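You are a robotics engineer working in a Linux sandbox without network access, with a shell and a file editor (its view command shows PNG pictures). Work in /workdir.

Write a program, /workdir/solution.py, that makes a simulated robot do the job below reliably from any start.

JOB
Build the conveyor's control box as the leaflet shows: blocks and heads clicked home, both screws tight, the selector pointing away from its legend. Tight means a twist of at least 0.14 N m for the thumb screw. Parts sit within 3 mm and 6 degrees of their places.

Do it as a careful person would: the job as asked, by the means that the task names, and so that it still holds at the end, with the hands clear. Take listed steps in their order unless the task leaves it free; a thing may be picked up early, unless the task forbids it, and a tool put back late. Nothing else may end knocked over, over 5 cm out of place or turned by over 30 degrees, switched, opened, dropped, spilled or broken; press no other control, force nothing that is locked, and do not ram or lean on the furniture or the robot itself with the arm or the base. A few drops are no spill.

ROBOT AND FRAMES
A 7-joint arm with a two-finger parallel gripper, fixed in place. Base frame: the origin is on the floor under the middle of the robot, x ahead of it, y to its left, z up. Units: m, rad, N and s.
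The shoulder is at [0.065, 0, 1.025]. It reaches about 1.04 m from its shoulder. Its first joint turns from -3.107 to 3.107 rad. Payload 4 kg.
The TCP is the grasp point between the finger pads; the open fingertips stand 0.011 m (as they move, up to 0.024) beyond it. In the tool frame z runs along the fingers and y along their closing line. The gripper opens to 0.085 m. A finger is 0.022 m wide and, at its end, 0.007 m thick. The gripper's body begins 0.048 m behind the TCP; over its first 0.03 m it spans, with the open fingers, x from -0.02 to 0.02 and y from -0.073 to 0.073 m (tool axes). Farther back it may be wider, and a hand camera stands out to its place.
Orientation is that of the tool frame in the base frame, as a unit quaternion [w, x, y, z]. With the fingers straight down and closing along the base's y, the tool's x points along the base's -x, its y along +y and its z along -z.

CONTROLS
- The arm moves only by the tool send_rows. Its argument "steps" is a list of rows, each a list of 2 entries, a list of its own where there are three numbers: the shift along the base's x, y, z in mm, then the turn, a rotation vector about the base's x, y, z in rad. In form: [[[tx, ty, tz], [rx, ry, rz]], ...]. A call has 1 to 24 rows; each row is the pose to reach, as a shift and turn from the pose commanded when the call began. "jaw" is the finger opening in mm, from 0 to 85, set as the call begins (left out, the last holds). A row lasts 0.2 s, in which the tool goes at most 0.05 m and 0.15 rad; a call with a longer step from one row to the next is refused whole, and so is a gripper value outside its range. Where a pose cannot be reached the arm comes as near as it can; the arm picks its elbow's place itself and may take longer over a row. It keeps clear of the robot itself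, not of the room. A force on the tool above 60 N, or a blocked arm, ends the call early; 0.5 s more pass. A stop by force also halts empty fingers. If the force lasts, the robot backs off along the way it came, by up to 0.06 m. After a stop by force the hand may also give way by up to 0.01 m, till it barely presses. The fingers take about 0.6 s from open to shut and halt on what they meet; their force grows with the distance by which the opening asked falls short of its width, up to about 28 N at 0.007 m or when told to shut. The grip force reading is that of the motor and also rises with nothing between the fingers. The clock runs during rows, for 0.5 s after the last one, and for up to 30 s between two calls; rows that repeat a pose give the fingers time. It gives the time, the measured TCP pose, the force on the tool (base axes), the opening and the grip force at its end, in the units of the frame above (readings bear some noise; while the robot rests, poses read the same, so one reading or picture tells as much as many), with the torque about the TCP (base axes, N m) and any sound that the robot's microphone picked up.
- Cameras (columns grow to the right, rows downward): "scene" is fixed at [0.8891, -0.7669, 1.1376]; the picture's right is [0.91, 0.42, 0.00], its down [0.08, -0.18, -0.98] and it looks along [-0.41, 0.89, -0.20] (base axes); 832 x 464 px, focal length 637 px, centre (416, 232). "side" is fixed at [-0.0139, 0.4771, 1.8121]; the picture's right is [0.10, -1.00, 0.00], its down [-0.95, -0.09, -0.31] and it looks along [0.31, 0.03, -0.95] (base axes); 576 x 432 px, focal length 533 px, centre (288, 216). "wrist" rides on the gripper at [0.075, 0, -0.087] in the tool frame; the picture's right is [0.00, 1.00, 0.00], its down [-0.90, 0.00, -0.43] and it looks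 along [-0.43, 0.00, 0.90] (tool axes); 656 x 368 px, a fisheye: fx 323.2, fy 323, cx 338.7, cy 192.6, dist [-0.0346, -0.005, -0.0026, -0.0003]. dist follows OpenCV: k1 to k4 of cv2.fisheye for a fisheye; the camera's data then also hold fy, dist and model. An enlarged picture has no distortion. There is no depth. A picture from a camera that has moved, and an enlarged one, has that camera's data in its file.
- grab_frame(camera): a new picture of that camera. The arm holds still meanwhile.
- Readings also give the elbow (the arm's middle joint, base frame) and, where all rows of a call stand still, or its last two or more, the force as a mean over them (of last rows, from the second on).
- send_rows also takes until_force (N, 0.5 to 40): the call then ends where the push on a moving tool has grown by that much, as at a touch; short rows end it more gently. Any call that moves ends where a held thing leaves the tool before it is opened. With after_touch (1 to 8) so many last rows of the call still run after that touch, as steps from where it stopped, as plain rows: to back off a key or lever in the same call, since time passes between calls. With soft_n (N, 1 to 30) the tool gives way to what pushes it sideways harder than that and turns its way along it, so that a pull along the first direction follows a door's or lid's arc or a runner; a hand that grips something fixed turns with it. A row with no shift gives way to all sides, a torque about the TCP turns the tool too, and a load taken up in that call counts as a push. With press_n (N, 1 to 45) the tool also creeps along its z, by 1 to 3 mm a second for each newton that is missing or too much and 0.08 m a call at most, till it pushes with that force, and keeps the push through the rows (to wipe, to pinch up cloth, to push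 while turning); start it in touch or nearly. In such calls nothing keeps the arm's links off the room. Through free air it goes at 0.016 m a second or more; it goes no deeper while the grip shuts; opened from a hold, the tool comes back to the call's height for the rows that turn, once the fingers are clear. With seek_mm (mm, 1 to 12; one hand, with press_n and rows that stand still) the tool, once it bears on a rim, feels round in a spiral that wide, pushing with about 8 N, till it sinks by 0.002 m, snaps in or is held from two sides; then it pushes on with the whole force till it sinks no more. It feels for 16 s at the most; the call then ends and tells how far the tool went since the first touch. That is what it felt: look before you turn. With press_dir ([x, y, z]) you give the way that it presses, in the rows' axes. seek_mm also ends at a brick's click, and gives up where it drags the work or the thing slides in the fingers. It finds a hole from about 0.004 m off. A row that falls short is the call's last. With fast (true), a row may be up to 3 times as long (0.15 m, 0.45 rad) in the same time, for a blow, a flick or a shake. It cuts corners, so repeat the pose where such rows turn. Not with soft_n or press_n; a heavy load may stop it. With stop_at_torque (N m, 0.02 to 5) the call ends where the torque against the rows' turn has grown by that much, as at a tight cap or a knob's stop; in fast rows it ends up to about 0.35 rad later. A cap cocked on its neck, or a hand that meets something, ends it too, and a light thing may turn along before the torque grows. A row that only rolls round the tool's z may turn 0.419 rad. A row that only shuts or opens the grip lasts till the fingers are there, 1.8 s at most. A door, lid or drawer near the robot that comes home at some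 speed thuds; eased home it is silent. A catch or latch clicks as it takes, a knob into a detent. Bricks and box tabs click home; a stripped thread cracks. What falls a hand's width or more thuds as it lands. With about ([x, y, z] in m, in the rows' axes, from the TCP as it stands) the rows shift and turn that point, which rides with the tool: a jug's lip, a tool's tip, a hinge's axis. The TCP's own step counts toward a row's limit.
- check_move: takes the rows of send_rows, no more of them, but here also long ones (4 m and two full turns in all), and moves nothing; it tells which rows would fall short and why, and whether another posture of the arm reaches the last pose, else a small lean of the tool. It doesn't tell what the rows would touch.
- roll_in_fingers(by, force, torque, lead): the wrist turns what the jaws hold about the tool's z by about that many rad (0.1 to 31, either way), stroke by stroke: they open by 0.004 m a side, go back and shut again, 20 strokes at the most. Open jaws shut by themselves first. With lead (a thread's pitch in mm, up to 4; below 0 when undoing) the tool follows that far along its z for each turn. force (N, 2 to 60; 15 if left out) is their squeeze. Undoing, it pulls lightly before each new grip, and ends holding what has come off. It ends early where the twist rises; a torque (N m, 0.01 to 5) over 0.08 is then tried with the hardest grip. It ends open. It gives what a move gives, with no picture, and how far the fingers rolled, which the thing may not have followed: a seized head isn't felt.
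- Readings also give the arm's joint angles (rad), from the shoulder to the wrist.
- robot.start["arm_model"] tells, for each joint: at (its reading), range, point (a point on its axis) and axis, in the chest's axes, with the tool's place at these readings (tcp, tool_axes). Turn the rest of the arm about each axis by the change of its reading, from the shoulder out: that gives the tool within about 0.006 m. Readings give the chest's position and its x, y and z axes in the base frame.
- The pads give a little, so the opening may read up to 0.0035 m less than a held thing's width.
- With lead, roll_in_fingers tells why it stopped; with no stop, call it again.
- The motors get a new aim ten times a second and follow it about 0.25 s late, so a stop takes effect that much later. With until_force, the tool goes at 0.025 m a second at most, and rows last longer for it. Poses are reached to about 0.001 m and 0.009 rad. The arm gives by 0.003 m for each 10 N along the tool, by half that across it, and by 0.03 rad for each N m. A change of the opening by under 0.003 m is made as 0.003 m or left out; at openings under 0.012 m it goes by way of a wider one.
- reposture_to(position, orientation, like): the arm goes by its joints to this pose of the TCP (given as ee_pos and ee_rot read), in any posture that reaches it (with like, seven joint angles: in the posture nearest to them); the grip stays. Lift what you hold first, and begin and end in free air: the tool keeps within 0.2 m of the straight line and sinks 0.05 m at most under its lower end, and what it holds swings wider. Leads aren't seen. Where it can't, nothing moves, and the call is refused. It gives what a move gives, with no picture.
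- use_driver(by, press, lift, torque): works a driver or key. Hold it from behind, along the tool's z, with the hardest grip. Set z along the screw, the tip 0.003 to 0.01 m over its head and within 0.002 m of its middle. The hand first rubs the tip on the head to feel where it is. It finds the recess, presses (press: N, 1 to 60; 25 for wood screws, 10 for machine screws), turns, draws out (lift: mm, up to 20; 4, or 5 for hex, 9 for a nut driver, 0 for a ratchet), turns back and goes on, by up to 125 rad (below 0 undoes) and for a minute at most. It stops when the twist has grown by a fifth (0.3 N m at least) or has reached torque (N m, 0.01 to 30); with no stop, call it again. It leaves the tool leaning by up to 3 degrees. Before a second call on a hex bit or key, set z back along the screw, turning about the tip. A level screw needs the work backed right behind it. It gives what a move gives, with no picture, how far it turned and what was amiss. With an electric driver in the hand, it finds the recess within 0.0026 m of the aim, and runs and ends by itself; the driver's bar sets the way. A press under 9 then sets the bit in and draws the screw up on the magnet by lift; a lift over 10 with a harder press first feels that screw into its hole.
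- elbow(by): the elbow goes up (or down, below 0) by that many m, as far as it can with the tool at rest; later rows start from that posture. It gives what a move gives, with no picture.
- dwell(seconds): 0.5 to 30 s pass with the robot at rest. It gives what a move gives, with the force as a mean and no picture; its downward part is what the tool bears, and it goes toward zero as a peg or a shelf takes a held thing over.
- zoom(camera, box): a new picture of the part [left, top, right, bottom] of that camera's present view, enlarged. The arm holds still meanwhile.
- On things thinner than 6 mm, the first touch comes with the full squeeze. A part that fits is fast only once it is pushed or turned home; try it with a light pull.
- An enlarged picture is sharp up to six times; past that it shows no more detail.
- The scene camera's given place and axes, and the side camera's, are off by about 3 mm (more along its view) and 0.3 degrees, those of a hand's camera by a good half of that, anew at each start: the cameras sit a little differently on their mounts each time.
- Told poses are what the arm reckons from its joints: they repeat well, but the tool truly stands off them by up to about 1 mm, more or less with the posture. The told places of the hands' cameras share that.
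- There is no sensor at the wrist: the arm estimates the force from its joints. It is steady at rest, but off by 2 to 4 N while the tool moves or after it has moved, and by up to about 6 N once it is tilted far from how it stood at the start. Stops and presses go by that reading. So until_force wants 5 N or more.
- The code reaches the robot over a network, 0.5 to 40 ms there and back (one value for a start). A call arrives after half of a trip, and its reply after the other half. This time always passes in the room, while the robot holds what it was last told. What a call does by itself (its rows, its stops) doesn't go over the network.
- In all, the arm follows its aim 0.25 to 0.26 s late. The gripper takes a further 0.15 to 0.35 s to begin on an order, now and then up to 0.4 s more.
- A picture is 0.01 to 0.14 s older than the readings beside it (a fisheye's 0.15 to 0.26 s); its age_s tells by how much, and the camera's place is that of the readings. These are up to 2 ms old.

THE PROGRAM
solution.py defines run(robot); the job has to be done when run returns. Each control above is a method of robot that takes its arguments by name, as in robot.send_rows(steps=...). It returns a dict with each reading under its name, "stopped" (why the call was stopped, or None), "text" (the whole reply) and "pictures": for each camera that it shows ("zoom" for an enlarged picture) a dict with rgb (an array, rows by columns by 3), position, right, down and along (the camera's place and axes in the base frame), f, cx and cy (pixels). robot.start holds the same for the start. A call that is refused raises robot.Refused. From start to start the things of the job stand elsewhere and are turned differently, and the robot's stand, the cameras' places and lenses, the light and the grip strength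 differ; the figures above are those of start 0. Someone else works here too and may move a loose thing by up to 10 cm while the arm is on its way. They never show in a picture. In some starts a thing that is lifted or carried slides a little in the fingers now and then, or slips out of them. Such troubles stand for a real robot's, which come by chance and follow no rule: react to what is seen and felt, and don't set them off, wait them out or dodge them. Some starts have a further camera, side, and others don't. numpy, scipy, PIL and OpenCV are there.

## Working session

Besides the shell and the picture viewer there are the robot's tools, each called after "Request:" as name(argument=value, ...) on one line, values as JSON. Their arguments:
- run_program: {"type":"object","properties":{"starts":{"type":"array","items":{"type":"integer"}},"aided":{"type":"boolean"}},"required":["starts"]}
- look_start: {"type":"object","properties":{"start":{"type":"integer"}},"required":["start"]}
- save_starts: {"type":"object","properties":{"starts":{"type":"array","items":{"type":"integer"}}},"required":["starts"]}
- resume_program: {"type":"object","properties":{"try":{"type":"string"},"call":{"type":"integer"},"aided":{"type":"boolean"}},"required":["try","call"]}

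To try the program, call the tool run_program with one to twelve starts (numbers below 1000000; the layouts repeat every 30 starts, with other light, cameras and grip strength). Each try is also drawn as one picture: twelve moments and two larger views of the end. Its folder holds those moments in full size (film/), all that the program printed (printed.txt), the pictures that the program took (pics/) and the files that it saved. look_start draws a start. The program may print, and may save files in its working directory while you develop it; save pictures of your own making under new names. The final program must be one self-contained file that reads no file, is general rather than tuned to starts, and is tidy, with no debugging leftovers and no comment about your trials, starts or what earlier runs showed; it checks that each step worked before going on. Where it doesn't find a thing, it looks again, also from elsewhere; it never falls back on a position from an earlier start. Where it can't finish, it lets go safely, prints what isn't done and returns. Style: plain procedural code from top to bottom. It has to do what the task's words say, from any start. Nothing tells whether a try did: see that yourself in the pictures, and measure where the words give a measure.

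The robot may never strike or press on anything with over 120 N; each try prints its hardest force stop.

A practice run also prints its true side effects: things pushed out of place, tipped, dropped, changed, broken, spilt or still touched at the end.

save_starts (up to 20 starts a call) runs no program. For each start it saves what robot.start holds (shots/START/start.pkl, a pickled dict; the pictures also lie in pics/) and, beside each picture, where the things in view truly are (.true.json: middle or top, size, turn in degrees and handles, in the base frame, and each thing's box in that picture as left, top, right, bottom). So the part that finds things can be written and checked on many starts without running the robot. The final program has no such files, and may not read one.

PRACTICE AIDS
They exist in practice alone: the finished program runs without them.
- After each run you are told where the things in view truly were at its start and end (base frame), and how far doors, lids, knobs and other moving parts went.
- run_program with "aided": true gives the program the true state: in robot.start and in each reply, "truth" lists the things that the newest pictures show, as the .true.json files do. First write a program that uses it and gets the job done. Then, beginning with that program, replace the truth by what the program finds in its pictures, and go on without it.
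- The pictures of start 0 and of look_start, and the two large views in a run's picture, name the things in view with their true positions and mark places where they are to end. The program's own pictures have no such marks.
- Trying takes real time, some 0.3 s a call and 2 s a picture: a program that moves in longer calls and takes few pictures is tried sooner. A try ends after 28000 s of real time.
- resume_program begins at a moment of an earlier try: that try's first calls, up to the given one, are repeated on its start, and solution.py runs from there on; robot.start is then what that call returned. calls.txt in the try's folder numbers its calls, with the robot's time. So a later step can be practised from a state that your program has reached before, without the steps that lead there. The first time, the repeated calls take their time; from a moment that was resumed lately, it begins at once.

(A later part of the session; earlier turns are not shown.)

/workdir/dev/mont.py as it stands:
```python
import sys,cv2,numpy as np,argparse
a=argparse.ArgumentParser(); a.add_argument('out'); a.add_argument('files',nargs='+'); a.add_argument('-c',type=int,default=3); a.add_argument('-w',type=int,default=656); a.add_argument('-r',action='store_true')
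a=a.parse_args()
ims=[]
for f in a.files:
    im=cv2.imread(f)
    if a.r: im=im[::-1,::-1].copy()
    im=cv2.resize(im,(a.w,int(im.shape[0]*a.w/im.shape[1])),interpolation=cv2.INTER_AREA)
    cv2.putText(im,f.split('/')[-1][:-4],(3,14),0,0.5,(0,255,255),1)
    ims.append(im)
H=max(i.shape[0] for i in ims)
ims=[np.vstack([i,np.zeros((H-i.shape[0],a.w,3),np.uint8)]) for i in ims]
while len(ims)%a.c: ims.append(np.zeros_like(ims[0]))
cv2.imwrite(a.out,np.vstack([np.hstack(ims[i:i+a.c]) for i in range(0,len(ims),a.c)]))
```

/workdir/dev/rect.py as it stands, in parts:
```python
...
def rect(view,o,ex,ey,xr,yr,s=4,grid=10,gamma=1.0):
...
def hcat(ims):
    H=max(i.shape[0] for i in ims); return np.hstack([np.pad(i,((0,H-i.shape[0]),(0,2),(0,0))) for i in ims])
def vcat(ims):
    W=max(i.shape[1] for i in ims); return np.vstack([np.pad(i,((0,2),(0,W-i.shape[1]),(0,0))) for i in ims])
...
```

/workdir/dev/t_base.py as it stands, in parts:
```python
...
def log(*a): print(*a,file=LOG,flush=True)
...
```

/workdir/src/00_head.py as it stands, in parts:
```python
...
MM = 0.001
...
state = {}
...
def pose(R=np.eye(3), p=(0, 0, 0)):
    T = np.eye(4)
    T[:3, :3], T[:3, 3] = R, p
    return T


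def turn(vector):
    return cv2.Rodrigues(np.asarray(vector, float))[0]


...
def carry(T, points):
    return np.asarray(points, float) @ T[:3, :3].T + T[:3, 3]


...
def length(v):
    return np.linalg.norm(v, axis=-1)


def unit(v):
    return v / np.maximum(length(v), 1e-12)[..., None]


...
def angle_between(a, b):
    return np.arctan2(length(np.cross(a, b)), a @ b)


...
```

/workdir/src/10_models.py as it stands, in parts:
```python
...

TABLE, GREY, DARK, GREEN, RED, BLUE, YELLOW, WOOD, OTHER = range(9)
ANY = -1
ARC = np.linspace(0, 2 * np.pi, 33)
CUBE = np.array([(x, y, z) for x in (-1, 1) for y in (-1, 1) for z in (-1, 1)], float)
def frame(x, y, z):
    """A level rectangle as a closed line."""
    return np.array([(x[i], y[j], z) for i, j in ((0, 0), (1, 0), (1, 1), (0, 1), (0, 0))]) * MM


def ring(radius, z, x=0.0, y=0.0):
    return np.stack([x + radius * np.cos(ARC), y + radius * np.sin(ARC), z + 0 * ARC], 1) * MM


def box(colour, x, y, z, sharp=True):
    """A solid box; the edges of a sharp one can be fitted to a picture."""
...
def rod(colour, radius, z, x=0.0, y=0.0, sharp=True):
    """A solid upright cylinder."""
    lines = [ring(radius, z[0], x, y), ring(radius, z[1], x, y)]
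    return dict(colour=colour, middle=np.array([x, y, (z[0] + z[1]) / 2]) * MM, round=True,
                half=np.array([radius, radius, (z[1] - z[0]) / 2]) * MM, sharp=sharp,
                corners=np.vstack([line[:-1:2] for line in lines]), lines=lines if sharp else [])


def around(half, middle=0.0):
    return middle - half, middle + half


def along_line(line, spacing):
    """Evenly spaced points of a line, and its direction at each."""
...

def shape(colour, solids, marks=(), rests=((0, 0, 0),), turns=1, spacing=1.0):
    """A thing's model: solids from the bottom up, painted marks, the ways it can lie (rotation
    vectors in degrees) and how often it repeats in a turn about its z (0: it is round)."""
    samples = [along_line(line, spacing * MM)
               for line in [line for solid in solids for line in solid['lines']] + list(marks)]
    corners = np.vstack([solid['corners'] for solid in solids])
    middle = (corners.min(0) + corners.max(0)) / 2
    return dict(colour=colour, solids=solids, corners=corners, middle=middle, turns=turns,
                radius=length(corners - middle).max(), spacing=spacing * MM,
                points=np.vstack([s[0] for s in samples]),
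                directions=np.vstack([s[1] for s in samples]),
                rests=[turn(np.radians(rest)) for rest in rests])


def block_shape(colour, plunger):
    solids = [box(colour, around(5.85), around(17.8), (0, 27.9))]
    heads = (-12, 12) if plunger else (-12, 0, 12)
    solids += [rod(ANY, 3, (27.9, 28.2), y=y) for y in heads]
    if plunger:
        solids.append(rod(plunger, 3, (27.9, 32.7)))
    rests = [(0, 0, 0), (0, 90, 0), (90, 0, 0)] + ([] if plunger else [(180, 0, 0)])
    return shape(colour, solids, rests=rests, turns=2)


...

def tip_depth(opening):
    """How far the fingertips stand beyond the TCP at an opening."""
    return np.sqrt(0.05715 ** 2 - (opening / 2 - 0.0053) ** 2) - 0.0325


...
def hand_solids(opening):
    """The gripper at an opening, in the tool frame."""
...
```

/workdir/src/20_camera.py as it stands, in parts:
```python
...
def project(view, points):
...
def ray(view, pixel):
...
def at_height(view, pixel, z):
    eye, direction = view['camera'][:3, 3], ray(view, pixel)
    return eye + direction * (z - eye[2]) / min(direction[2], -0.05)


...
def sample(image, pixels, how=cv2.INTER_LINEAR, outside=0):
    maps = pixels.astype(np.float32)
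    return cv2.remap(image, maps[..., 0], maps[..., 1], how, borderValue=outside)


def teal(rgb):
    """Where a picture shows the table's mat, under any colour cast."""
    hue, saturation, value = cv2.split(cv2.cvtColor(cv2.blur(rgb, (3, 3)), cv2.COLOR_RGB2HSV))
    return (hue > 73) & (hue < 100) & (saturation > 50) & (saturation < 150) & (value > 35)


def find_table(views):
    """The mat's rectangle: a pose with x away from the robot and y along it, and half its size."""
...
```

```bash
cd /workdir && cat runs/016*/log.txt | cut -c1-200; cd runs/016_start0/pics;  python3 ../../../dev/mont.py ../../../pics/a.png *zoom.png -c 2 -w 400
```

```text
[194.2 417.8 801.4] yaw 41.11 tilt 179.6 [([0.194, 0.418, 0.779], -139.0, 1, [0.763, 0.796])]
   0 [ 0.4  0.3 -1.5] [0.0, 0.2, -0.5] [] 
   1 [ 0.2  0.5 -3.3] [0.3, 0.1, 0.3] [] 
   2 [ 0.2  0.3 -4.1] [0.5, -0.2, 0.5] [] 
   3 [ 0.3  0.4 -6.4] [0.3, -0.6, 0.5] [] [([0.194, 0.418, 0.773], -139.0, 1, [0.756, 0.79])]
   4 [ 0.4  0.3 -7.5] [0.6, -0.8, 0.8] [] 
   5 [ 0.2  0.2 -7.7] [0.2, -1.9, 5.1] [] 
   6 [ 0.2  0.2 -7.8] [0.0, -2.6, 7.5] [] 
   7 [ 0.2  0.2 -7.8] [0.0, -3.1, 9.7] [] [([0.194, 0.418, 0.772], -139.0, 1, [0.755, 0.788])]
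   8 [  0.1  -0.8 -10.9] [-0.3, -3.6, 8.2] [': snap'] 
   9 [  0.1  -0.8 -10.9] [-1.2, -4.9, 11.2] [] 
   10 [  0.1  -0.8 -10.9] [-1.6, -6.0, 15.3] [] 
   11 [  0.1  -0.8 -10.9] [-0.6, -6.0, 17.2] [] [([0.194, 0.417, 0.769], -139.0, 0, [0.752, 0.785])]
   12 [  0.1  -0.8 -10.9] [-2.2, -7.8, 22.0] [] 
   13 [  0.1  -0.8 -10.9] [-1.0, -7.7, 23.7] [] 
   14 [  0.1  -0.8 -11. ] [-1.2, -8.8, 27.8] [] 
   15 [  0.1  -0.8 -11. ] [-1.3, -9.6, 29.9] [] [([0.194, 0.417, 0.769], -139.0, 0, [0.752, 0.785])]
   16 [  0.1  -0.8 -11. ] [-1.3, -10.1, 31.7] [] 
   17 [  0.8  -0.1 -14.4] [-0.1, -8.4, 28.7] [] 
   18 [  0.8  -0.1 -14.4] [-1.0, -10.0, 31.8] [] 
   19 [  0.8   0.1 -15.7] [-0.6, -10.0, 32.4] [] [([0.194, 0.417, 0.769], -139.0, 0, [0.752, 0.785])]
   20 [  1.1   0.4 -17.7] [0.5, -8.6, 31.8] [] 
   21 [  1.2   0.4 -17.7] [0.1, -9.3, 33.3] [] 
   22 [  1.2   0.5 -17.8] [0.2, -10.2, 37.2] [] 
   23 [  1.2   0.5 -17.9] [-0.1, -10.7, 39.3] [] [([0.194, 0.417, 0.769], -139.0, 0, [0.752, 0.785])]
```

View /workdir/pics/a.png

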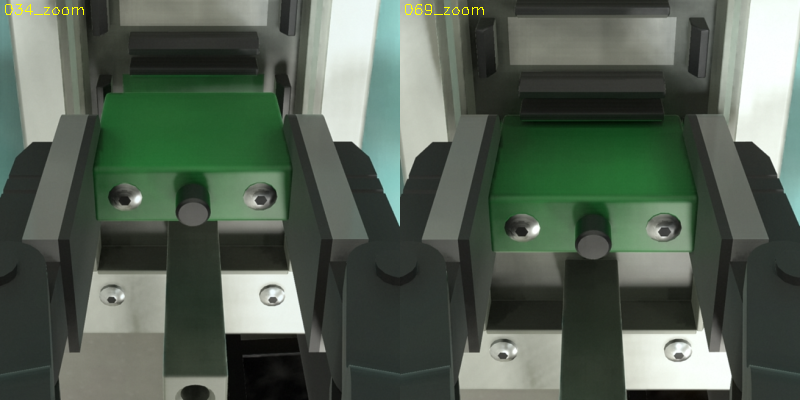

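```bash
cd /workdir
cat > /tmp/a.py <<'E'
exec(open('dev/rect.py').read())
import pickle
ims=[]
for s,i in [(1,2),(3,3),(9,2),(18,4),(23,3),(26,3)]:
    vs=pickle.load(open(f'runs/007_start{s}/survey.pkl','rb'))
    ims.append(vs[i]['rgb'][:,:,::-1])
cv2.imwrite('pics/a.png',vcat([hcat(ims[i:i+2]) for i in (0,2,4)]))
print(vs[0].keys())
E
python3 /tmp/a.py
```

```text
dict_keys(['rgb', 'told', 'camera', 'focal', 'centre', 'dist', 'tool', 'gap'])
```

View /workdir/pics/a.png

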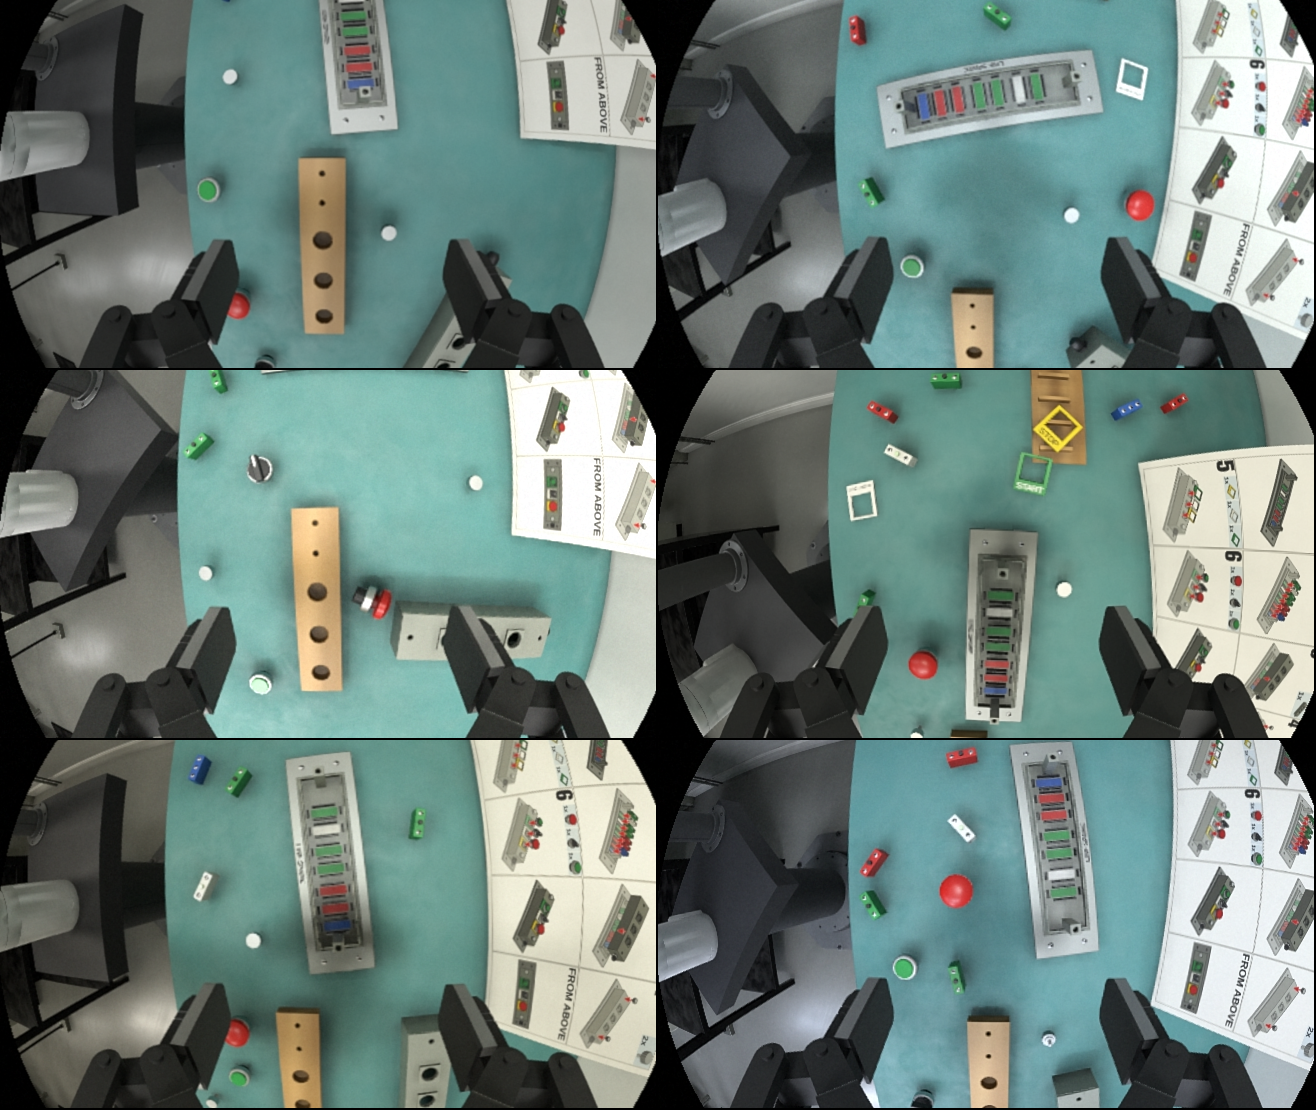

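```bash
cd /workdir && cat > /tmp/a.py <<'E'
exec(open('dev/rect.py').read())
import pickle
N=500; cnt=np.zeros((N,N)); col=np.zeros((N,N,3)); cnt2=np.zeros((N,N)); col2=np.zeros((N,N,3))
for s in (1,3,9,18,23,26):
    vs=pickle.load(open(f'runs/007_start{s}/survey.pkl','rb'))
    for v in vs:
        rgb=cv2.GaussianBlur(v['rgb'].astype(np.float32),(0,0),0.7)
        mat=np.median(rgb[teal(v['rgb'])],0)
        L=np.log((rgb+8)/(mat+8))[:230,200:480].reshape(-1,3); c=rgb[:230,200:480].reshape(-1,3)
        a=L[:,0]-L[:,1]; b=L[:,2]-L[:,1]; l=L.mean(1)
        u=np.clip((a+0.8)*160,0,N-1).astype(int); w=np.clip((1.2-b)*160,0,N-1).astype(int)
        np.add.at(cnt,(w,u),1); np.add.at(col,(w,u),c)
        w=np.clip((1.0-l)*160,0,N-1).astype(int)
        np.add.at(cnt2,(w,u),1); np.add.at(col2,(w,u),c)
    print(s,mat)
def show(cnt,col,y0):
    im=col/np.maximum(cnt,1)[...,None]*np.clip(np.log(cnt+1)/np.log(12),0,1)[...,None]
    im=im[:,:,::-1].astype(np.uint8).copy()
    for t in np.arange(-2,2.5,0.5):
        u=int((t+0.8)*160); cv2.line(im,(u,0),(u,N),(90,90,90)); cv2.putText(im,str(t),(u,10),0,0.4,(255,255,255))
        w=int((y0-t)*160); cv2.line(im,(0,w),(N,w),(90,90,90)); cv2.putText(im,str(t),(0,w),0,0.4,(255,255,255))
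    return cv2.resize(im,None,fx=1.4,fy=1.4)
cv2.imwrite('pics/a.png',hcat([show(cnt,col,1.2),show(cnt2,col2,1.0)]))
E
python3 /tmp/a.py
```

```text
1 [ 82.877 125.194 121.256]
3 [ 80.468 126.262 126.817]
9 [101.514 149.592 141.722]
18 [ 92.238 137.745 128.486]
23 [104.859 152.995 139.659]
26 [ 79.399 124.033 127.51 ]
```

View /workdir/pics/a.png

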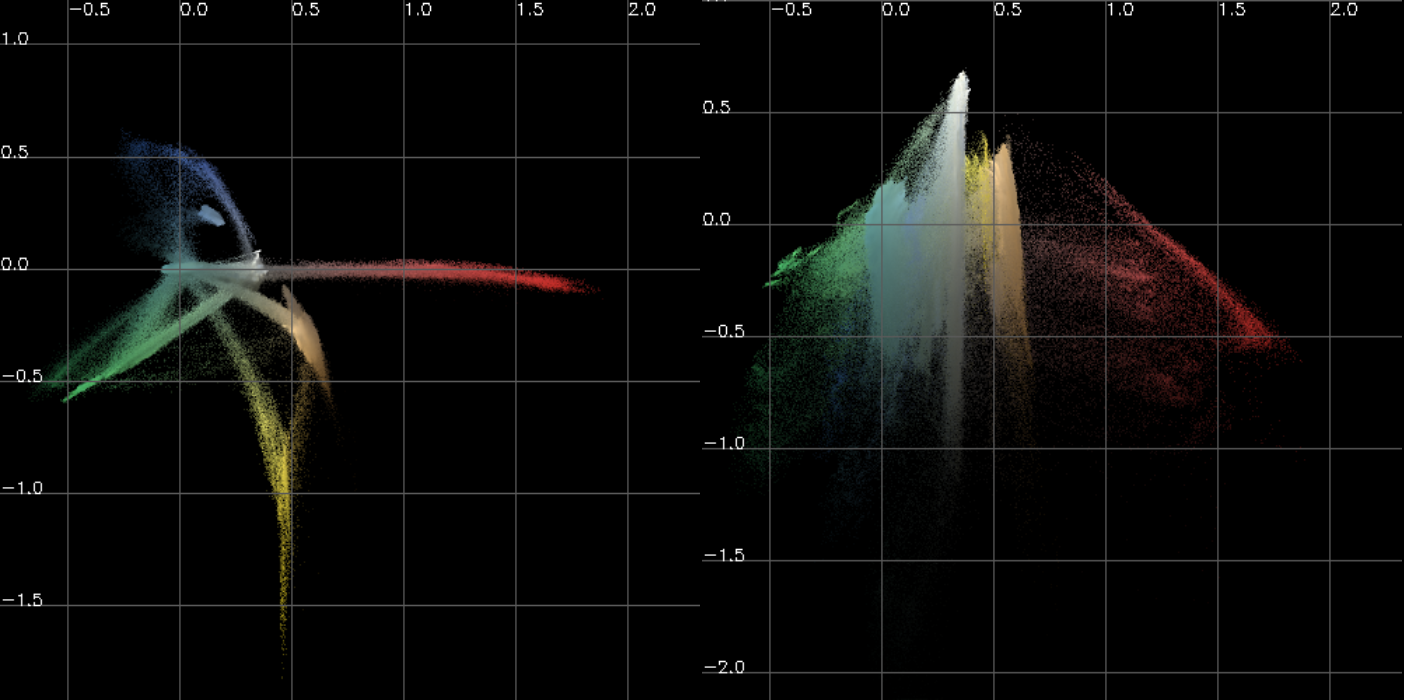

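```bash
cd /workdir && python3 - <<'E'
s=open('src/10_models.py').read()
s=s.replace('''TABLE, GREY, DARK, GREEN, RED, BLUE, YELLOW, WOOD, OTHER = range(9)
ANY = -1
''','''# Colours of pixels and solids. KNOWN pixels belong to a thing found before, BLIND ones tell
# nothing; a METAL solid mirrors what is around it.
GREY, DARK, GREEN, RED, BLUE, YELLOW, WOOD, METAL, MAT, KNOWN, BLIND = range(11)
''').replace('ANY','METAL')
a=s.index('def shape(colour'); b=s.index('def block_shape')
s=s[:a]+'''def ticks(half, step):
    count = max(1, round(2 * half / step))
    return ((np.arange(count) + 0.5) / count * 2 - 1) * half


def faces(solid, step):
    """Points spread over a solid's surface, and at each the normal times the area it stands for."""
    half, points, areas = solid['half'], [], []
    for axis in (2,) if solid['round'] else (0, 1, 2):
        for side in (-1, 1):
            grid = [[side * half[i]] if i == axis else ticks(half[i], step) for i in range(3)]
            face = np.stack(np.meshgrid(*grid), -1).reshape(-1, 3)
            area = 4 * half.prod() / half[axis]
            if solid['round']:
                face, area = face[length(face[:, :2]) < half[0]], area * np.pi / 4
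            points.append(face)
            areas.append(np.tile(side * np.eye(3)[axis] * area / len(face), (len(face), 1)))
    if solid['round']:
        angle, z = (a.ravel() for a in np.meshgrid(ticks(np.pi, min(step / half[0], 0.8)),
                                                   ticks(half[2], step)))
        normal = np.stack([np.cos(angle), np.sin(angle), 0 * z], 1)
        points.append(normal * half[0] + np.outer(z, Z))
        areas.append(normal * 4 * np.pi * half[0] * half[2] / len(z))
    return np.vstack(points) + solid['middle'], np.vstack(areas)


def distance(solids, points):
    """How far each point lies outside the solids (below zero: inside)."""
    result = np.full(len(points), np.inf)
    for solid in solids:
        local = points - solid['middle']
        beyond = np.abs(local) - solid['half']
        if solid['round']:
            beyond = np.stack([length(local[:, :2]) - solid['half'][0], beyond[:, 2]], 1)
        result = np.minimum(result, length(np.maximum(beyond, 0)) + np.minimum(beyond.max(1), 0))
    return result


def skin(solids, step):
    """The outer surface of some solids: points, their areas as normals, their colours."""
    parts = [faces(solid, step) for solid in solids]
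    colours = np.concatenate([[s['colour']] * len(part[0]) for s, part in zip(solids, parts)])
    points, areas = (np.vstack(part) for part in zip(*parts))
    outer = distance(solids, points + unit(areas) * 0.5 * MM) > 0
    return points[outer], areas[outer], colours[outer]


def shape(colours, solids, marks=(), rests=(), turns=1, spacing=1.0, count=1):
    """A thing's model: the colours it is found by, its solids, painted marks, the ways it lies
    other than upright (rotation vectors in degrees), how often it repeats in a turn about its z
    (0: it is round), the spacing of its edge points and how many of it there are."""
    samples = [along_line(line, spacing * MM)
               for line in [line for solid in solids for line in solid['lines']] + list(marks)]
    corners = np.vstack([solid['corners'] for solid in solids])
    middle = (corners.min(0) + corners.max(0)) / 2
    points = np.vstack([s[0] for s in samples])
    return dict(colours=colours, solids=solids, corners=corners, middle=middle, turns=turns,
                radius=length(corners - middle).max(), spacing=spacing * MM, count=count,
                points=points, directions=np.vstack([s[1] for s in samples]),
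                skin=skin(solids, 3 * spacing * MM),
                rests=[turn(np.radians(rest)) for rest in [(0, 0, 0)] + list(rests)])


'''+s[b:]
a=s.index('def block_shape'); b=s.index('def tip_depth')
s=s[:a]+'''def block_shape(colour, plunger, count):
    solids = [box(colour, around(5.85), around(17.8), (0, 27.9))]
    solids += [rod(METAL, 3, (27.9, 28.5), y=y) for y in ((-12, 0, 12), (-12, 12))[plunger]]
    if plunger:
        solids.append(rod(GREY if colour == GREY else DARK, 3, (27.9, 32.7)))
    return shape([colour], solids, rests=[(0, 90, 0), (90, 0, 0)], turns=2, count=count)


def plate_shape(colour):
    bars = [((-20, 20), (-29, -14.4)), ((-20, 20), (14.4, 18)),
            ((-20, -14.4), around(14.4)), ((14.4, 20), around(14.4))]
    marks = box(colour, around(19.9), (-28.9, 17.9), (0, 3.8))['lines']
    marks += [frame(around(14.4), around(14.4), z) for z in (0, 2.7)]
    return shape([colour], [box(colour, x, y, (0, 3.8), sharp=False) for x, y in bars], marks,
                 spacing=0.9)


def head_shape(colours, top, marks=(), rests=(), turns=0):
    solids = [rod(DARK, 10.5, (0, 13)), rod(METAL, 16.4, (13, 22.4))] + top
    return shape(colours, solids, marks, rests, turns, spacing=1.1)


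POCKETS = [(-59, 'green block'), (-37, 'lamp block'), (-11, 'green block'), (11, 'green block'),
           (37, 'red block'), (59, 'red block'), (80, 'terminal block')]
POSTS = (-97, 97)
BOSSES = [(-48, 'green plate', 'button head'), (0, 'white plate', 'selector head'),
          (48, 'yellow plate', 'mushroom head')]
BLOCK_COLOURS = {'green block': GREEN, 'lamp block': GREY, 'red block': RED,
                 'terminal block': BLUE}

SHAPES = {
    'leaflet': shape([GREY], [box(GREY, around(210), (0, 300), (-4, 0))], spacing=6),
    'base': shape(
        [GREY],
        [box(GREY, around(140), around(42), (0, 7.8), sharp=False),
         box(GREY, around(110.2), around(30.2), (8, 10.8))]
        + [box(BLOCK_COLOURS[kind], around(5, x), around(16), (11, 12.4), sharp=False)
           for x, kind in POCKETS]
        + [box(GREY, around(104), y, (11, 20), sharp=False) for y in ((-26, -24), (24, 26))]
        + [box(GREY, around(5.9, x), around(5.9), (11, 62)) for x in POSTS],
        [frame(around(139), around(41.1), 8)]
        + [frame(around(5, x), around(16), 12.4) for x, _ in POCKETS], spacing=2.5),
    'cover': shape(
        [GREY],
        [box(DARK, (110, 132), around(9), (16, 34), sharp=False),
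         box(GREY, around(109.9), around(29.8), (0, 53.9))]
        + [box(GREY, around(14, x), around(14), (54, 58.2)) for x, _, _ in BOSSES]
        + [rod(METAL, 11, (58.2, 58.3), x, sharp=False) for x, _, _ in BOSSES],
        [ring(10.9, 58.3, x) for x, _, _ in BOSSES] + [ring(2.8, 53.9, x) for x in POSTS],
        spacing=2.5),
    'green block': block_shape(GREEN, True, 3),
    'red block': block_shape(RED, True, 2),
    'lamp block': block_shape(GREY, True, 1),
    'terminal block': block_shape(BLUE, False, 1),
    'screw': shape([GREY], [rod(METAL, 2.47, (0, 12)), rod(METAL, 6, (12, 16)),
                            rod(METAL, 9.1, (16, 27.9)), rod(GREY, 9, (27.8, 28), sharp=False)],
                   rests=[(0, 90, 0), (0, 180, 0)], turns=0, spacing=0.7, count=2),
    'green plate': plate_shape(GREEN),
    'white plate': plate_shape(GREY),
    'yellow plate': plate_shape(YELLOW),
    'button head': head_shape([GREEN, GREY], [rod(GREEN, 12.5, (22.4, 27))], [ring(15, 24)],
                              [(0, 80, 0), (0, 180, 0)]),
    'selector head': head_shape([GREY], [rod(DARK, 13.5, (22.4, 27.5)),
                                         box(DARK, around(4.4), around(15.7), (28, 41.4)),
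                                         box(GREY, around(1.3), (2, 15.2), (41.9, 42))],
                                [ring(15, 24)], [(0, 115, 0), (0, -115, 0), (90, 0, 0), (-90, 0, 0)],
                                turns=1),
    'mushroom head': head_shape([RED], [rod(RED, 9, (22.4, 32), sharp=False),
                                        rod(RED, 19.05, (32, 39.7)),
                                        rod(RED, 13, (39.7, 45), sharp=False)], [],
                                [(0, 82, 0), (0, 180, 0)]),
    'drilled rack': shape([WOOD], [box(WOOD, around(122), around(28), (0, 20))], turns=2, spacing=3),
    'slotted rack': shape(
        [WOOD], [box(WOOD, around(100), around(34), (0, 5))]
        + [box(WOOD, around(2, x), around(23), (5, 15)) for x in np.linspace(-82.5, 82.5, 6)],
        turns=2, spacing=3),
}
SHAPES['leaflet']['rests'] = [turn(X * np.pi / 3)]


'''+s[b:]
open('src/10_models.py','w').write(s)
E
cat > src/35_find.py <<'E'


# ---------------------------------------------------------------- finding things by their colours

# How much a pixel's label (column) speaks for a solid of some colour (row) in front of it.
EVIDENCE = np.array([
    # grey dark green  red  blue yellow wood metal  mat known blind
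    [1.0, 0.4, -0.3, -0.6, -0.4, -0.6, -0.3, 0, -0.8, -0.1, 0],
    [0.6, 1.2, -0.3, -0.6, -0.3, -0.6, -0.3, 0, -0.6, -0.1, 0],
    [0.1, 0.1, 1.3, -0.6, -0.6, -0.3, -0.6, 0, -1.0, -0.1, 0],
    [0.1, 0.1, -0.6, 1.3, -0.6, -0.6, 0.0, 0, -1.0, -0.1, 0],
    [0.1, 0.1, -0.6, -0.6, 1.3, -0.6, -0.6, 0, -1.0, -0.1, 0],
    [0.0, 0.0, 0.0, -0.6, -0.6, 1.3, 0.0, 0, -1.0, -0.1, 0],
    [-0.2, 0.3, -0.3, 0.0, -0.6, 0.2, 1.0, 0, -1.0, -0.1, 0],
    [0.8, 0.6, 0.0, 0.0, 0.0, 0.0, 0.0, 0, -0.1, -0.1, 0]], np.float32)
DICE = np.random.default_rng(0)


def colour_labels(rgb):
    """Each pixel's colour class, judged against the mat's colour so that the light cancels."""
    mat = teal(rgb)
    if mat.mean() > 0.1 or 'mat colour' not in state:
        state['mat colour'] = np.median(rgb[mat], 0)
    level = np.log((cv2.GaussianBlur(np.float32(rgb), (0, 0), 0.7) + 8) / (state['mat colour'] + 8))
    red, blue = level[..., 0] - level[..., 1], level[..., 2] - level[..., 1]
    hue = np.degrees(np.arctan2(blue, red - 0.33))
    vivid = np.hypot(red - 0.33, blue) > 0.17
    return np.select(
        [blue > 0.17, vivid & (np.abs(hue) < 17), vivid & (hue < 0) & (hue > -70),
         (blue < -0.2) & (hue > -105), (blue < -0.14) & (hue <= -105),
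         level.mean(2) < -1.0, red > 0.17],
        [BLUE, RED, WOOD, YELLOW, GREEN, DARK, GREY], MAT).astype(np.uint8)


def silhouette(chart, solids, T, swell):
    mask = np.zeros(chart['labels'].shape, np.uint8)
    for solid in solids:
        corners = solid['middle'] + (solid['corners'] - solid['middle']) * (1 + swell / solid['half'])
        pixels = np.clip(project(chart, carry(T, corners)), -9000, 9000)
        cv2.fillConvexPoly(mask, cv2.convexHull(np.int32(pixels * 4)), 1, shift=2)
    return mask > 0


def chart_of(view):
    """A view as colour labels on a plain pinhole picture, with the hand and the room blanked."""
    size, focal = ((800, 440), view['focal']) if view['dist'] else ((328, 328), view['focal'] / 2)
    chart = dict(camera=view['camera'], focal=focal, centre=np.array(size) / 2 - 0.5, dist=None)
    grid = np.stack(np.meshgrid(np.arange(size[0]), np.arange(size[1])), -1)
    local = np.dstack([(grid - chart['centre']) / focal, np.ones(size[::-1])])
    if view['dist']:
        pixels = project(view, carry(view['camera'], local))
        labels = sample(colour_labels(view['rgb']), pixels, cv2.INTER_NEAREST, BLIND)
    else:
        chart['centre'] = (view['centre'] - 0.5) / 2
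        labels = colour_labels(cv2.resize(view['rgb'], size, interpolation=cv2.INTER_AREA))
    chart['labels'] = labels
    table, half = state['table']
    mat = box(MAT, around(half[0] / MM - 5), around(half[1] / MM - 5), (-1, 0))
    labels[~silhouette(chart, [mat], table, 0) & ~np.isin(labels, (GREEN, RED, YELLOW))] = BLIND
    labels[silhouette(chart, hand_solids(view['gap']), view['tool'], 2 * MM)] = BLIND
    labels[[0, -1]], labels[:, [0, -1]] = BLIND, BLIND
    return chart


def explain(charts, kind, T):
    """Marks the pixels that a thing accounts for as known."""
    solids = SHAPES[kind]['solids']
    for chart in charts:
        labels = chart['labels']
        for colour in {solid['colour'] for solid in solids}:
            own = [colour, DARK] + ([] if colour == WOOD else [GREY])
            mask = silhouette(chart, [s for s in solids if s['colour'] == colour], T,
                              2 * MM + 0.025 * SHAPES[kind]['radius'])
            labels[mask & (np.isin(labels, own) | (kind == 'leaflet') & (labels < MAT))] = KNOWN


def scores(kind, turns, places, charts):
    """For many poses of a shape, the area in the charts that speaks for each, in square mm."""
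    points, areas, colours = SHAPES[kind]['skin']
    points, areas = np.float32(points.T), np.float32(areas.T / MM ** 2)
    total = 0
    for chart in charts:
        eye, axes, labels = chart['camera'][:3, 3], chart['camera'][:3, :3], chart['labels']
        sight = unit(np.einsum('nij,ni->nj', turns, eye - places) - SHAPES[kind]['middle'])
        local = np.float32(axes.T @ turns) @ points + np.float32((places - eye) @ axes)[..., None]
        depth = np.maximum(local[:, 2], np.float32(0.01))
        u, v = (np.clip(local[:, i] / depth * np.float32(chart['focal'][i])
                        + np.float32(chart['centre'][i] + 0.5), 0, labels.shape[1 - i] - 1
                        ).astype(np.int32) for i in (0, 1))
        shown = np.maximum(np.float32(sight) @ areas, 0)
        nearness = ((eye[2] - state['z']) / (eye[2] - places[:, 2] - turns[:, 2] @ SHAPES[kind]['middle'])) ** 2
        total = total + (shown * EVIDENCE[colours, labels[v, u]]).sum(1) * nearness
    return total / len(charts)


def lowered(kind, turns, middles, lifts):
    """Origins of a shape at these turns, over these places, with its lowest point at these heights."""
    model = SHAPES[kind]
    places = middles - turns @ model['middle']
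    places[:, 2] = state['z'] + lifts - (turns[:, 2] @ model['corners'].T).min(1)
    return places


def evolve(kind, turns, middles, lifts, charts, loose):
    """Breeds the best pose from first guesses; only loose ones may tilt and leave the table."""
    radius = SHAPES[kind]['radius']
    for scale in np.r_[np.geomspace(1, 0.07, 14 if loose else 8), 0]:
        places = lowered(kind, turns, middles, lifts)
        values = scores(kind, turns, places, charts) * (1 - lifts / 1.5)
        best = np.argsort(-values)[:20]
        if scale == 0:
            return pose(turns[best[0]], places[best[0]]), values[best[0]]
        pick = np.tile(best, 12 if loose else 6)
        noise = DICE.normal(size=(len(pick), 6)) * scale * DICE.uniform(0.3, 1, (len(pick), 1))
        noise[:20] = 0
        spin = noise[:, 3:] * (0.35 * loose, 0.35 * loose, 0.35)
        spin[-20:, 2] += DICE.integers(1, 4, 20) * np.pi / 2
        turns = Rotation.from_rotvec(spin).as_matrix() @ turns[pick]
        middles = middles[pick] + noise[:, :3] * 0.2 * radius
        lifts = np.maximum(lifts[pick] + noise[:, 2] * 0.2 * radius * loose, 0)


def search(kind, chart, pixel, charts, loose):
    """The pose that best explains the blob at a pixel as a thing of this kind, and its score."""
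    model, results, count = SHAPES[kind], [], 400
    eye, sight = chart['camera'][:3, 3], ray(chart, pixel)
    trials = [(rest, False) for rest in model['rests']]
    for rest, free in trials + [(rest, True) for rest, _ in trials if loose]:
        tilts = DICE.normal(size=(count, 3)) * (0.25 * free, 0.25 * free, 0)
        turns = (Rotation.from_rotvec(tilts).as_matrix()
                 @ Rotation.from_rotvec(np.outer(DICE.uniform(0, 7, count), Z)).as_matrix() @ rest)
        lifts = DICE.uniform(size=count) ** 3 * 0.07 * free
        heights = lowered(kind, turns, np.zeros((count, 3)), lifts)[:, 2] + turns[:, 2] @ model['middle']
        middles = eye + np.outer((heights - eye[2]) / sight[2], sight)
        middles += DICE.normal(size=(count, 3)) * 0.3 * model['radius']
        T, value = evolve(kind, turns, middles, lifts, charts, free)
        results.append((value * (0.94 if free else 1), len(results), T))
    value, _, T = max(results)
    return T, value


def blobs(chart):
    """The unexplained patches of a chart: area in square mm, colour, middle pixel and mask."""
    labels = np.where(chart['labels'] == DARK, GREY, chart['labels'])
    for colour in (GREY, GREEN, RED, BLUE, YELLOW, WOOD):
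        mask = cv2.morphologyEx(np.uint8(labels == colour), cv2.MORPH_OPEN, np.ones((3, 3), np.uint8))
        _, index, boxes, middles = cv2.connectedComponentsWithStats(mask)
        for i in np.flatnonzero(boxes[1:, 4] > 20) + 1:
            spot, eye = at_height(chart, middles[i], state['z']), chart['camera'][:3, 3]
            slant = ray(chart, middles[i]) @ chart['camera'][:3, 2]
            area = boxes[i, 4] * (length(spot - eye) / chart['focal'][0] / MM) ** 2 * slant ** 3
            if area > 70:
                yield area, colour, middles[i], (index, i)


def charts_showing(charts, point, most):
    def worth(chart):
        u, v = np.int32(np.clip(project(chart, point + CUBE * 0.012), 0,
                                np.array(chart['labels'].shape[::-1]) - 1)).T
        return (chart['labels'][v, u] != BLIND).mean() / length(chart['camera'][:3, 3] - point)
    return sorted((chart for chart in charts if worth(chart) > 0), key=worth)[::-1][:most]


def is_large(kind):
    return SHAPES[kind]['radius'] > 0.06


def recognise(views, known, kinds, loose=False):
    """Finds things of the given kinds among what the known things leave unexplained."""
    charts, found = [chart_of(view) for view in views], []
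    for thing in known:
        explain(charts, thing['kind'], thing['T'])
    for _ in range(80):
        patches = [(blob, chart) for chart in charts for blob in blobs(chart)]
        if not patches:
            break
        (area, colour, pixel, (index, i)), chart = max(patches, key=lambda patch: patch[0][0])
        spot = at_height(chart, pixel, state['z'] + 0.015)
        taken = [thing['kind'] for thing in known + found]
        results = [(0, '', None)]
        for kind in kinds:
            if colour in SHAPES[kind]['colours'] and is_large(kind) == (area > 3500) and not (
                    is_large(kind) and kind in taken):
                near = charts_showing(charts, spot, 6 if is_large(kind) else 4) or [chart]
                T, value = search(kind, chart, pixel, near, loose and not is_large(kind))
                results.append((value, kind, T))
        value, kind, T = max(results, key=lambda result: result[0])
        if 'debug' in state: state['debug'](area, colour, spot, results)
        if value > max(80, 0.15 * area):
            found.append(dict(kind=kind, T=T, score=value))
            explain(charts, kind, T)
        if (chart['labels'][index == i] < MAT).mean() > 0.7:
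            chart['labels'][index == i] = KNOWN
    state['charts']=charts
    return found
E
cat > dev/rec.py <<'E'
exec(open('dev/rect.py').read())
import pickle,time
sys.path.insert(0,'dev')
NAMES={'control box base':'base','control box cover':'cover','green legend plate':'green plate','white legend plate':'white plate','yellow legend plate':'yellow plate','green contact block':'green block','red contact block':'red block','lamp block':'lamp block','terminal block':'terminal block','thumb screw':'screw','green button head':'button head','selector head':'selector head','red mushroom head':'mushroom head'}
def truth(s):
    T={}
    for c in ['scene','wrist','side']:
        for t in json.load(open(f'shots/{s%30}/pics/000_{c}.true.json'))['things']: T[(t['name'],tuple(t['centre']))]=t
    return [dict(t,kind=NAMES.get(t['name'],t['name'])) for t in T.values()]
PAL=np.array([(200,200,200),(40,40,40),(0,200,0),(0,0,255),(255,80,0),(0,255,255),(60,140,220),(0,0,0),(110,110,60),(120,0,120),(0,0,60)],np.uint8)
def compare(s,found):
    tr=truth(s); bad=[]; errs=[]; used=set()
    for t in tr:
        d=[length(carry(f['T'],SHAPES[f['kind']]['middle'])-t['centre']) for f in found]; i=int(np.argmin(d)); f=found[i]
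        tilt=np.degrees(angle_between(Z,f['T'][:3,2])); yaw=np.degrees(np.arctan2(f['T'][1,0],f['T'][0,0])); n=SHAPES[f['kind']]['turns']
        dy=0 if n==0 else (yaw-t['yaw']+180/n)%(360/n)-180/n
        if d[i]<0.012: used.add(i)
        if f['kind']!=t['kind'] or d[i]>0.008 or abs(dy)>15 or abs(tilt-t['tilt'])>25: bad.append('%s->%s d%.0f dy%.0f tilt %.0f/%d'%(t['kind'],f['kind'],d[i]*1000,dy,tilt,t['tilt']))
        else: errs.append(d[i]*1000)
    extra=['%s %s %.0f'%(f['kind'],f['T'][:2,3].round(2),f['score']) for i,f in enumerate(found) if i not in used]
    print(s,'err %.1f max %.1f'%(np.mean(errs),max(errs)),'BAD',bad,'EXTRA',extra)
if __name__=='__main__':
  for s in map(int,sys.argv[2:]):
    vs=pickle.load(open(f'runs/{sys.argv[1]}_start{s}/survey.pkl','rb'))
    state['table']=find_table(vs); t=time.time()
    if len(sys.argv)==3: state['debug']=lambda area,colour,spot,results: print(int(area),colour,spot[:2].round(3),[(k,int(v)) for v,k,_ in sorted(results,key=lambda r:-r[0])[:3]])
    found=recognise(vs,[],list(SHAPES)); print('%.1f s'%(time.time()-t),end=' ')
    compare(s,found)
    if len(sys.argv)==3:
        cv2.imwrite('pics/a.png',vcat([hcat([PAL[chart_of(vs[i])['labels']],PAL[state['charts'][i]['labels']]]) for i in (2,4)]))
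E
python3 dev/rec.py 007 18
```

```text
Traceback (most recent call last):
  File "/workdir/dev/rec.py", line 27, in <module>
    found=recognise(vs,[],list(SHAPES)); print('%.1f s'%(time.time()-t),end=' ')
  File "<string>", line 689, in recognise
  File "<string>", line 565, in chart_of
ValueError: The truth value of an array with more than one element is ambiguous. Use a.any() or a.all()
```

View /workdir/pics/a.png

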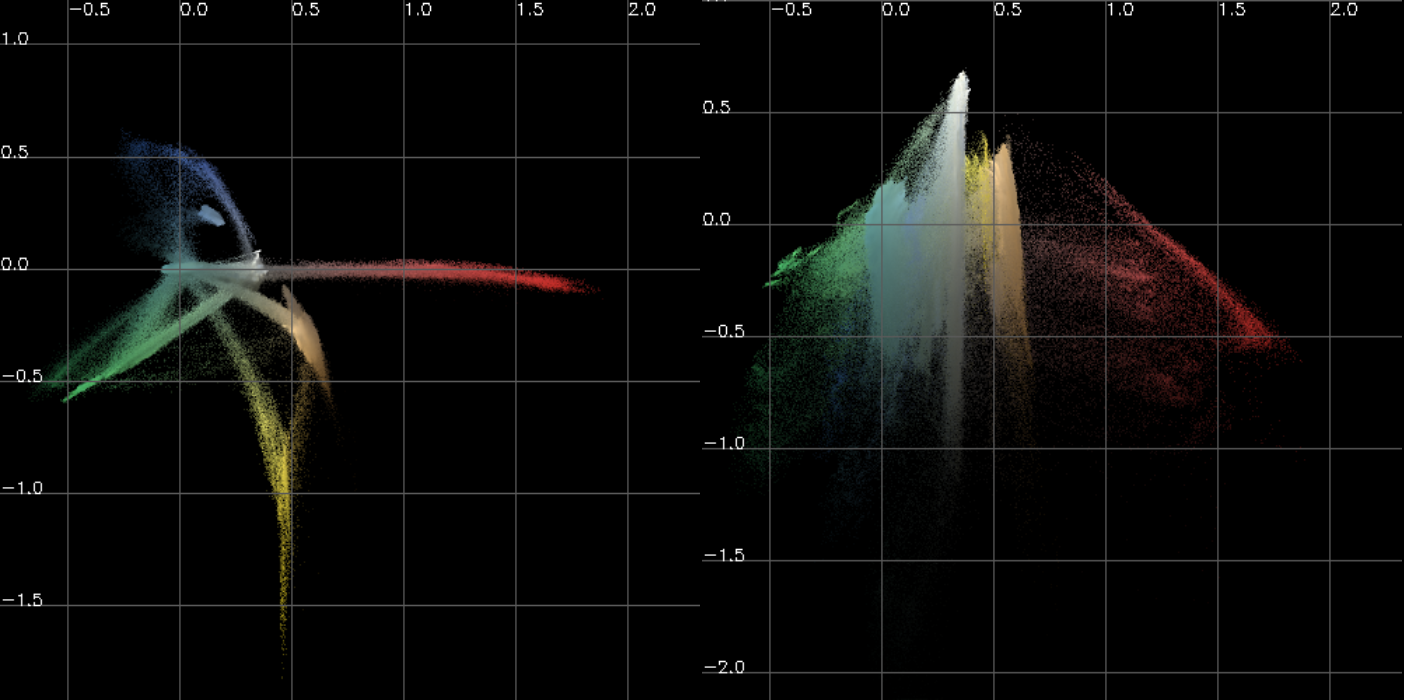

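```bash
cd /workdir && sed -i "s/    size, focal = ((800, 440), view\['focal'\]) if view\['dist'\] else/    fisheye = view['dist'] is not None\n    size, focal = ((800, 440), view['focal']) if fisheye else/; s/    if view\['dist'\]:/    if fisheye:/" src/35_find.py && python3 dev/rec.py 007 18
```

```text
65817 0 [0.548 0.669] [('leaflet', 77161), ('base', 19635), ('cover', 16329)]
21890 0 [0.317 0.434] [('base', 23978), ('cover', 10628), ('', 0)]
18974 0 [0.685 0.301] [('cover', 15626), ('', 0)]
15012 6 [0.49  0.196] [('drilled rack', 11566), ('slotted rack', 10014), ('', 0)]
9875 6 [0.129 0.726] [('slotted rack', 11177), ('', 0)]
2565 0 [0.381 0.821] [('lamp block', 498), ('selector head', 496), ('white plate', 370)]
1658 5 [0.19  0.661] [('yellow plate', 1080), ('', 0)]
1527 3 [0.276 0.328] [('mushroom head', 1883), ('red block', 943), ('', 0)]
1318 0 [0.074 0.43 ] [('white plate', 759), ('lamp block', 327), ('selector head', 322)]
1161 2 [0.21  0.599] [('green plate', 877), ('green block', 292), ('button head', 148)]
973 0 [0.354 0.793] [('lamp block', 346), ('selector head', 278), ('screw', 250)]
959 0 [0.496 0.025] [('selector head', 790), ('button head', 536), ('lamp block', 464)]
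911 3 [0.273 0.827] [('red block', 894), ('mushroom head', 840), ('', 0)]
877 2 [0.169 0.328] [('green block', 610), ('button head', 309), ('green plate', 227)]
855 0 [0.077 0.502] [('lamp block', 624), ('selector head', 510), ('screw', 473)]
829 4 [0.234 0.754] [('terminal block', 870), ('', 0)]
798 2 [0.048 0.611] [('green block', 766), ('button head', 420), ('green plate', 309)]
769 3 [0.014 0.526] [('red block', 831), ('mushroom head', 673), ('', 0)]
748 0 [0.716 0.588] [('lamp block', 137), ('screw', 118), ('white plate', 77)]
691 2 [-0.054  0.724] [('green block', 702), ('button head', 421), ('green plate', 340)]
561 2 [0.436 0.095] [('button head', 661), ('green block', 437), ('green plate', 35)]
470 5 [0.181 0.674] [('yellow plate', 185), ('', 0)]
356 0 [0.339 0.528] [('screw', 418), ('button head', 46), ('lamp block', 44)]
343 0 [0.353 0.216] [('screw', 394), ('button head', 44), ('lamp block', 33)]
112 0 [0.692 0.548] [('screw', 7), ('', 0), ('lamp block', -27)]
93 0 [0.328 0.766] [('screw', 46), ('', 0), ('lamp block', -2)]
84 0 [0.549 0.094] [('lamp block', 90), ('white plate', 60), ('button head', 58)]
81 0 [0.424 0.847] [('screw', 29), ('', 0), ('white plate', -5)]
70 0 [0.59 0.1 ] [('lamp block', 69), ('white plate', 55), ('screw', 54)]
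19.4 s 18 err 3.2 max 4.9 BAD ['yellow plate->yellow plate d17 dy2 tilt 0/1', 'green block->green block d2 dy0 tilt 90/0', 'red block->red block d4 dy2 tilt 90/0', 'red block->red block d5 dy9 tilt 90/0', 'terminal block->terminal block d4 dy-0 tilt 90/0'] EXTRA ['leaflet [0.47 0.59] 77162', 'drilled rack [0.5  0.18] 11566', 'slotted rack [0.16 0.71] 11177', 'lamp block [0.39 0.85] 499', 'yellow plate [0.2  0.67] 1080', 'mushroom head [0.28 0.33] 1884', 'lamp block [0.36 0.79] 346', 'lamp block [0.72 0.59] 137', 'yellow plate [0.19 0.67] 186', 'lamp block [0.55 0.1 ] 90']
```

View /workdir/pics/a.png

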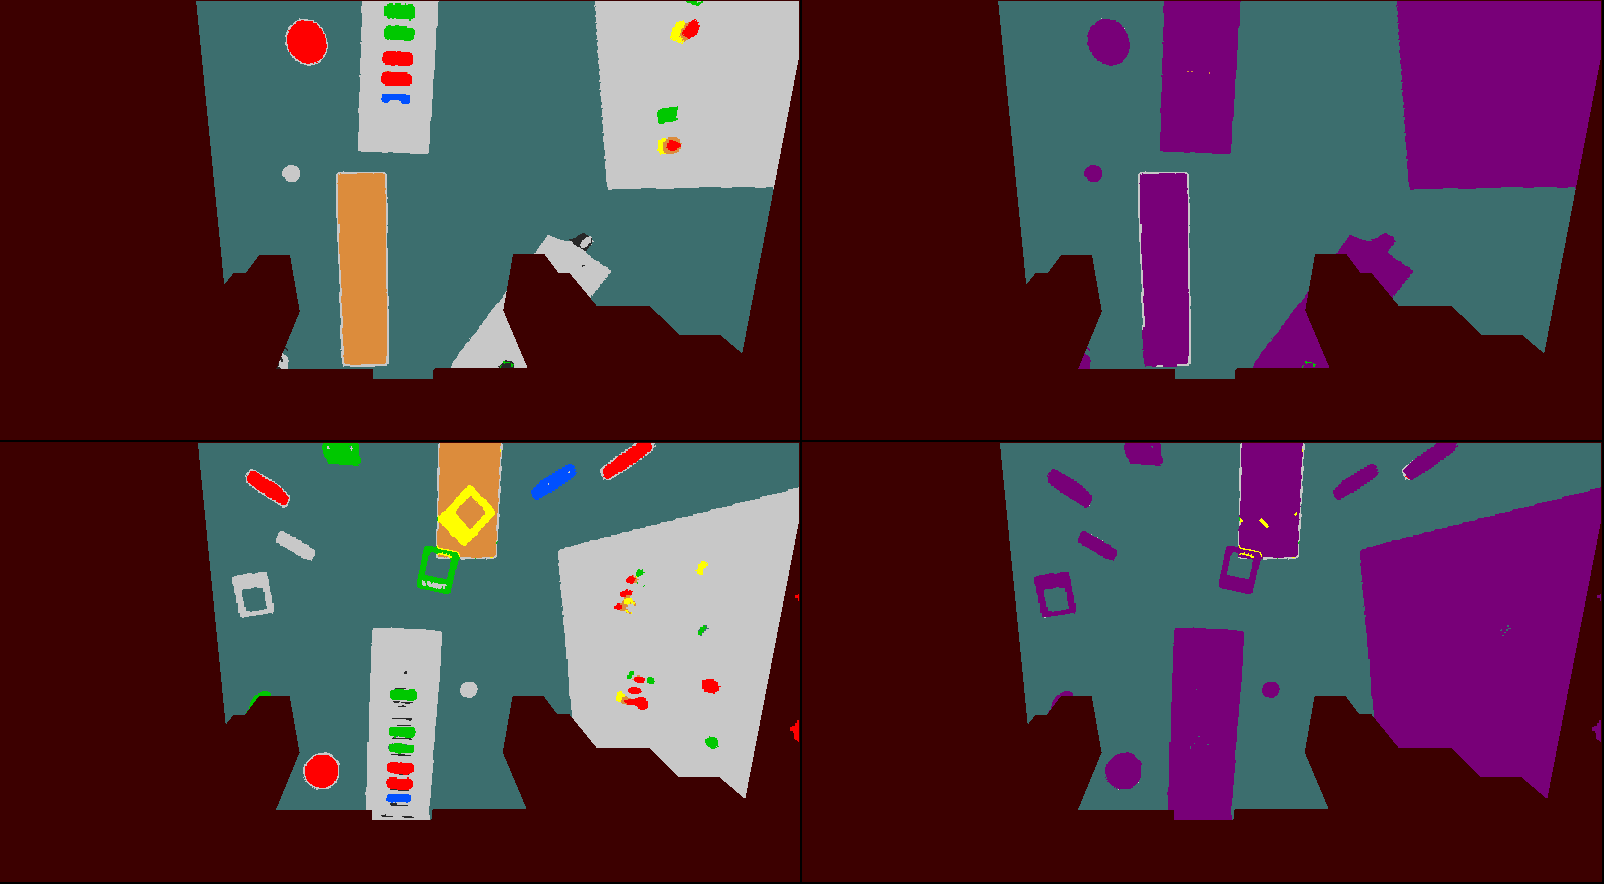

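```bash
cd /workdir
cat > /tmp/a.py <<'E'
exec(open('dev/rec.py').read().split("if __name__")[0])
ims=[]
for s in (1,3,9,18,23,26):
    vs=pickle.load(open(f'runs/007_start{s}/survey.pkl','rb'))
    masks=[teal(v['rgb']).astype(np.float32) for v in vs]
    for m in masks: m[225:]=np.nan
    tk=np.arange(-1.3,1.3,0.005); sc=[]; zs=np.arange(0.72,0.77,0.002)
    for z in zs:
        g=np.stack(np.meshgrid(tk,tk,[z]),-1)[:,:,0][100:,200:]
        M=np.array([sample(m,project(v,g),outside=np.nan) for v,m in zip(vs,masks)])
        d=np.abs(M[1:]-M[:-1]); a=M[1:]+M[:-1]
        sc.append(np.nansum(d)/np.nansum(a))
    print(s,zs[np.argmin(sc)])
    if s in (1,18,26):
        state['table']=find_table(vs); ch=[chart_of(v) for v in vs]
        (area,colour,pixel,_),c=max([(b,c) for c in ch for b in blobs(c)],key=lambda p:p[0][0])
        T,_=search('leaflet',c,pixel,ch,False); F=T@pose(turn(-X*np.pi/3))
        for v in (vs[0],vs[-1]): ims.append(rect(v,F[:3,3],F[:3,0],F[:3,1],(-300,300),(-50,300),s=0.8,grid=50))
cv2.imwrite('pics/a.png',vcat([hcat(ims[0::2]),hcat(ims[1::2])]))
E
python3 /tmp/a.py
```

```text
1 0.746
3 0.752
9 0.752
18 0.76
23 0.76
26 0.744
```

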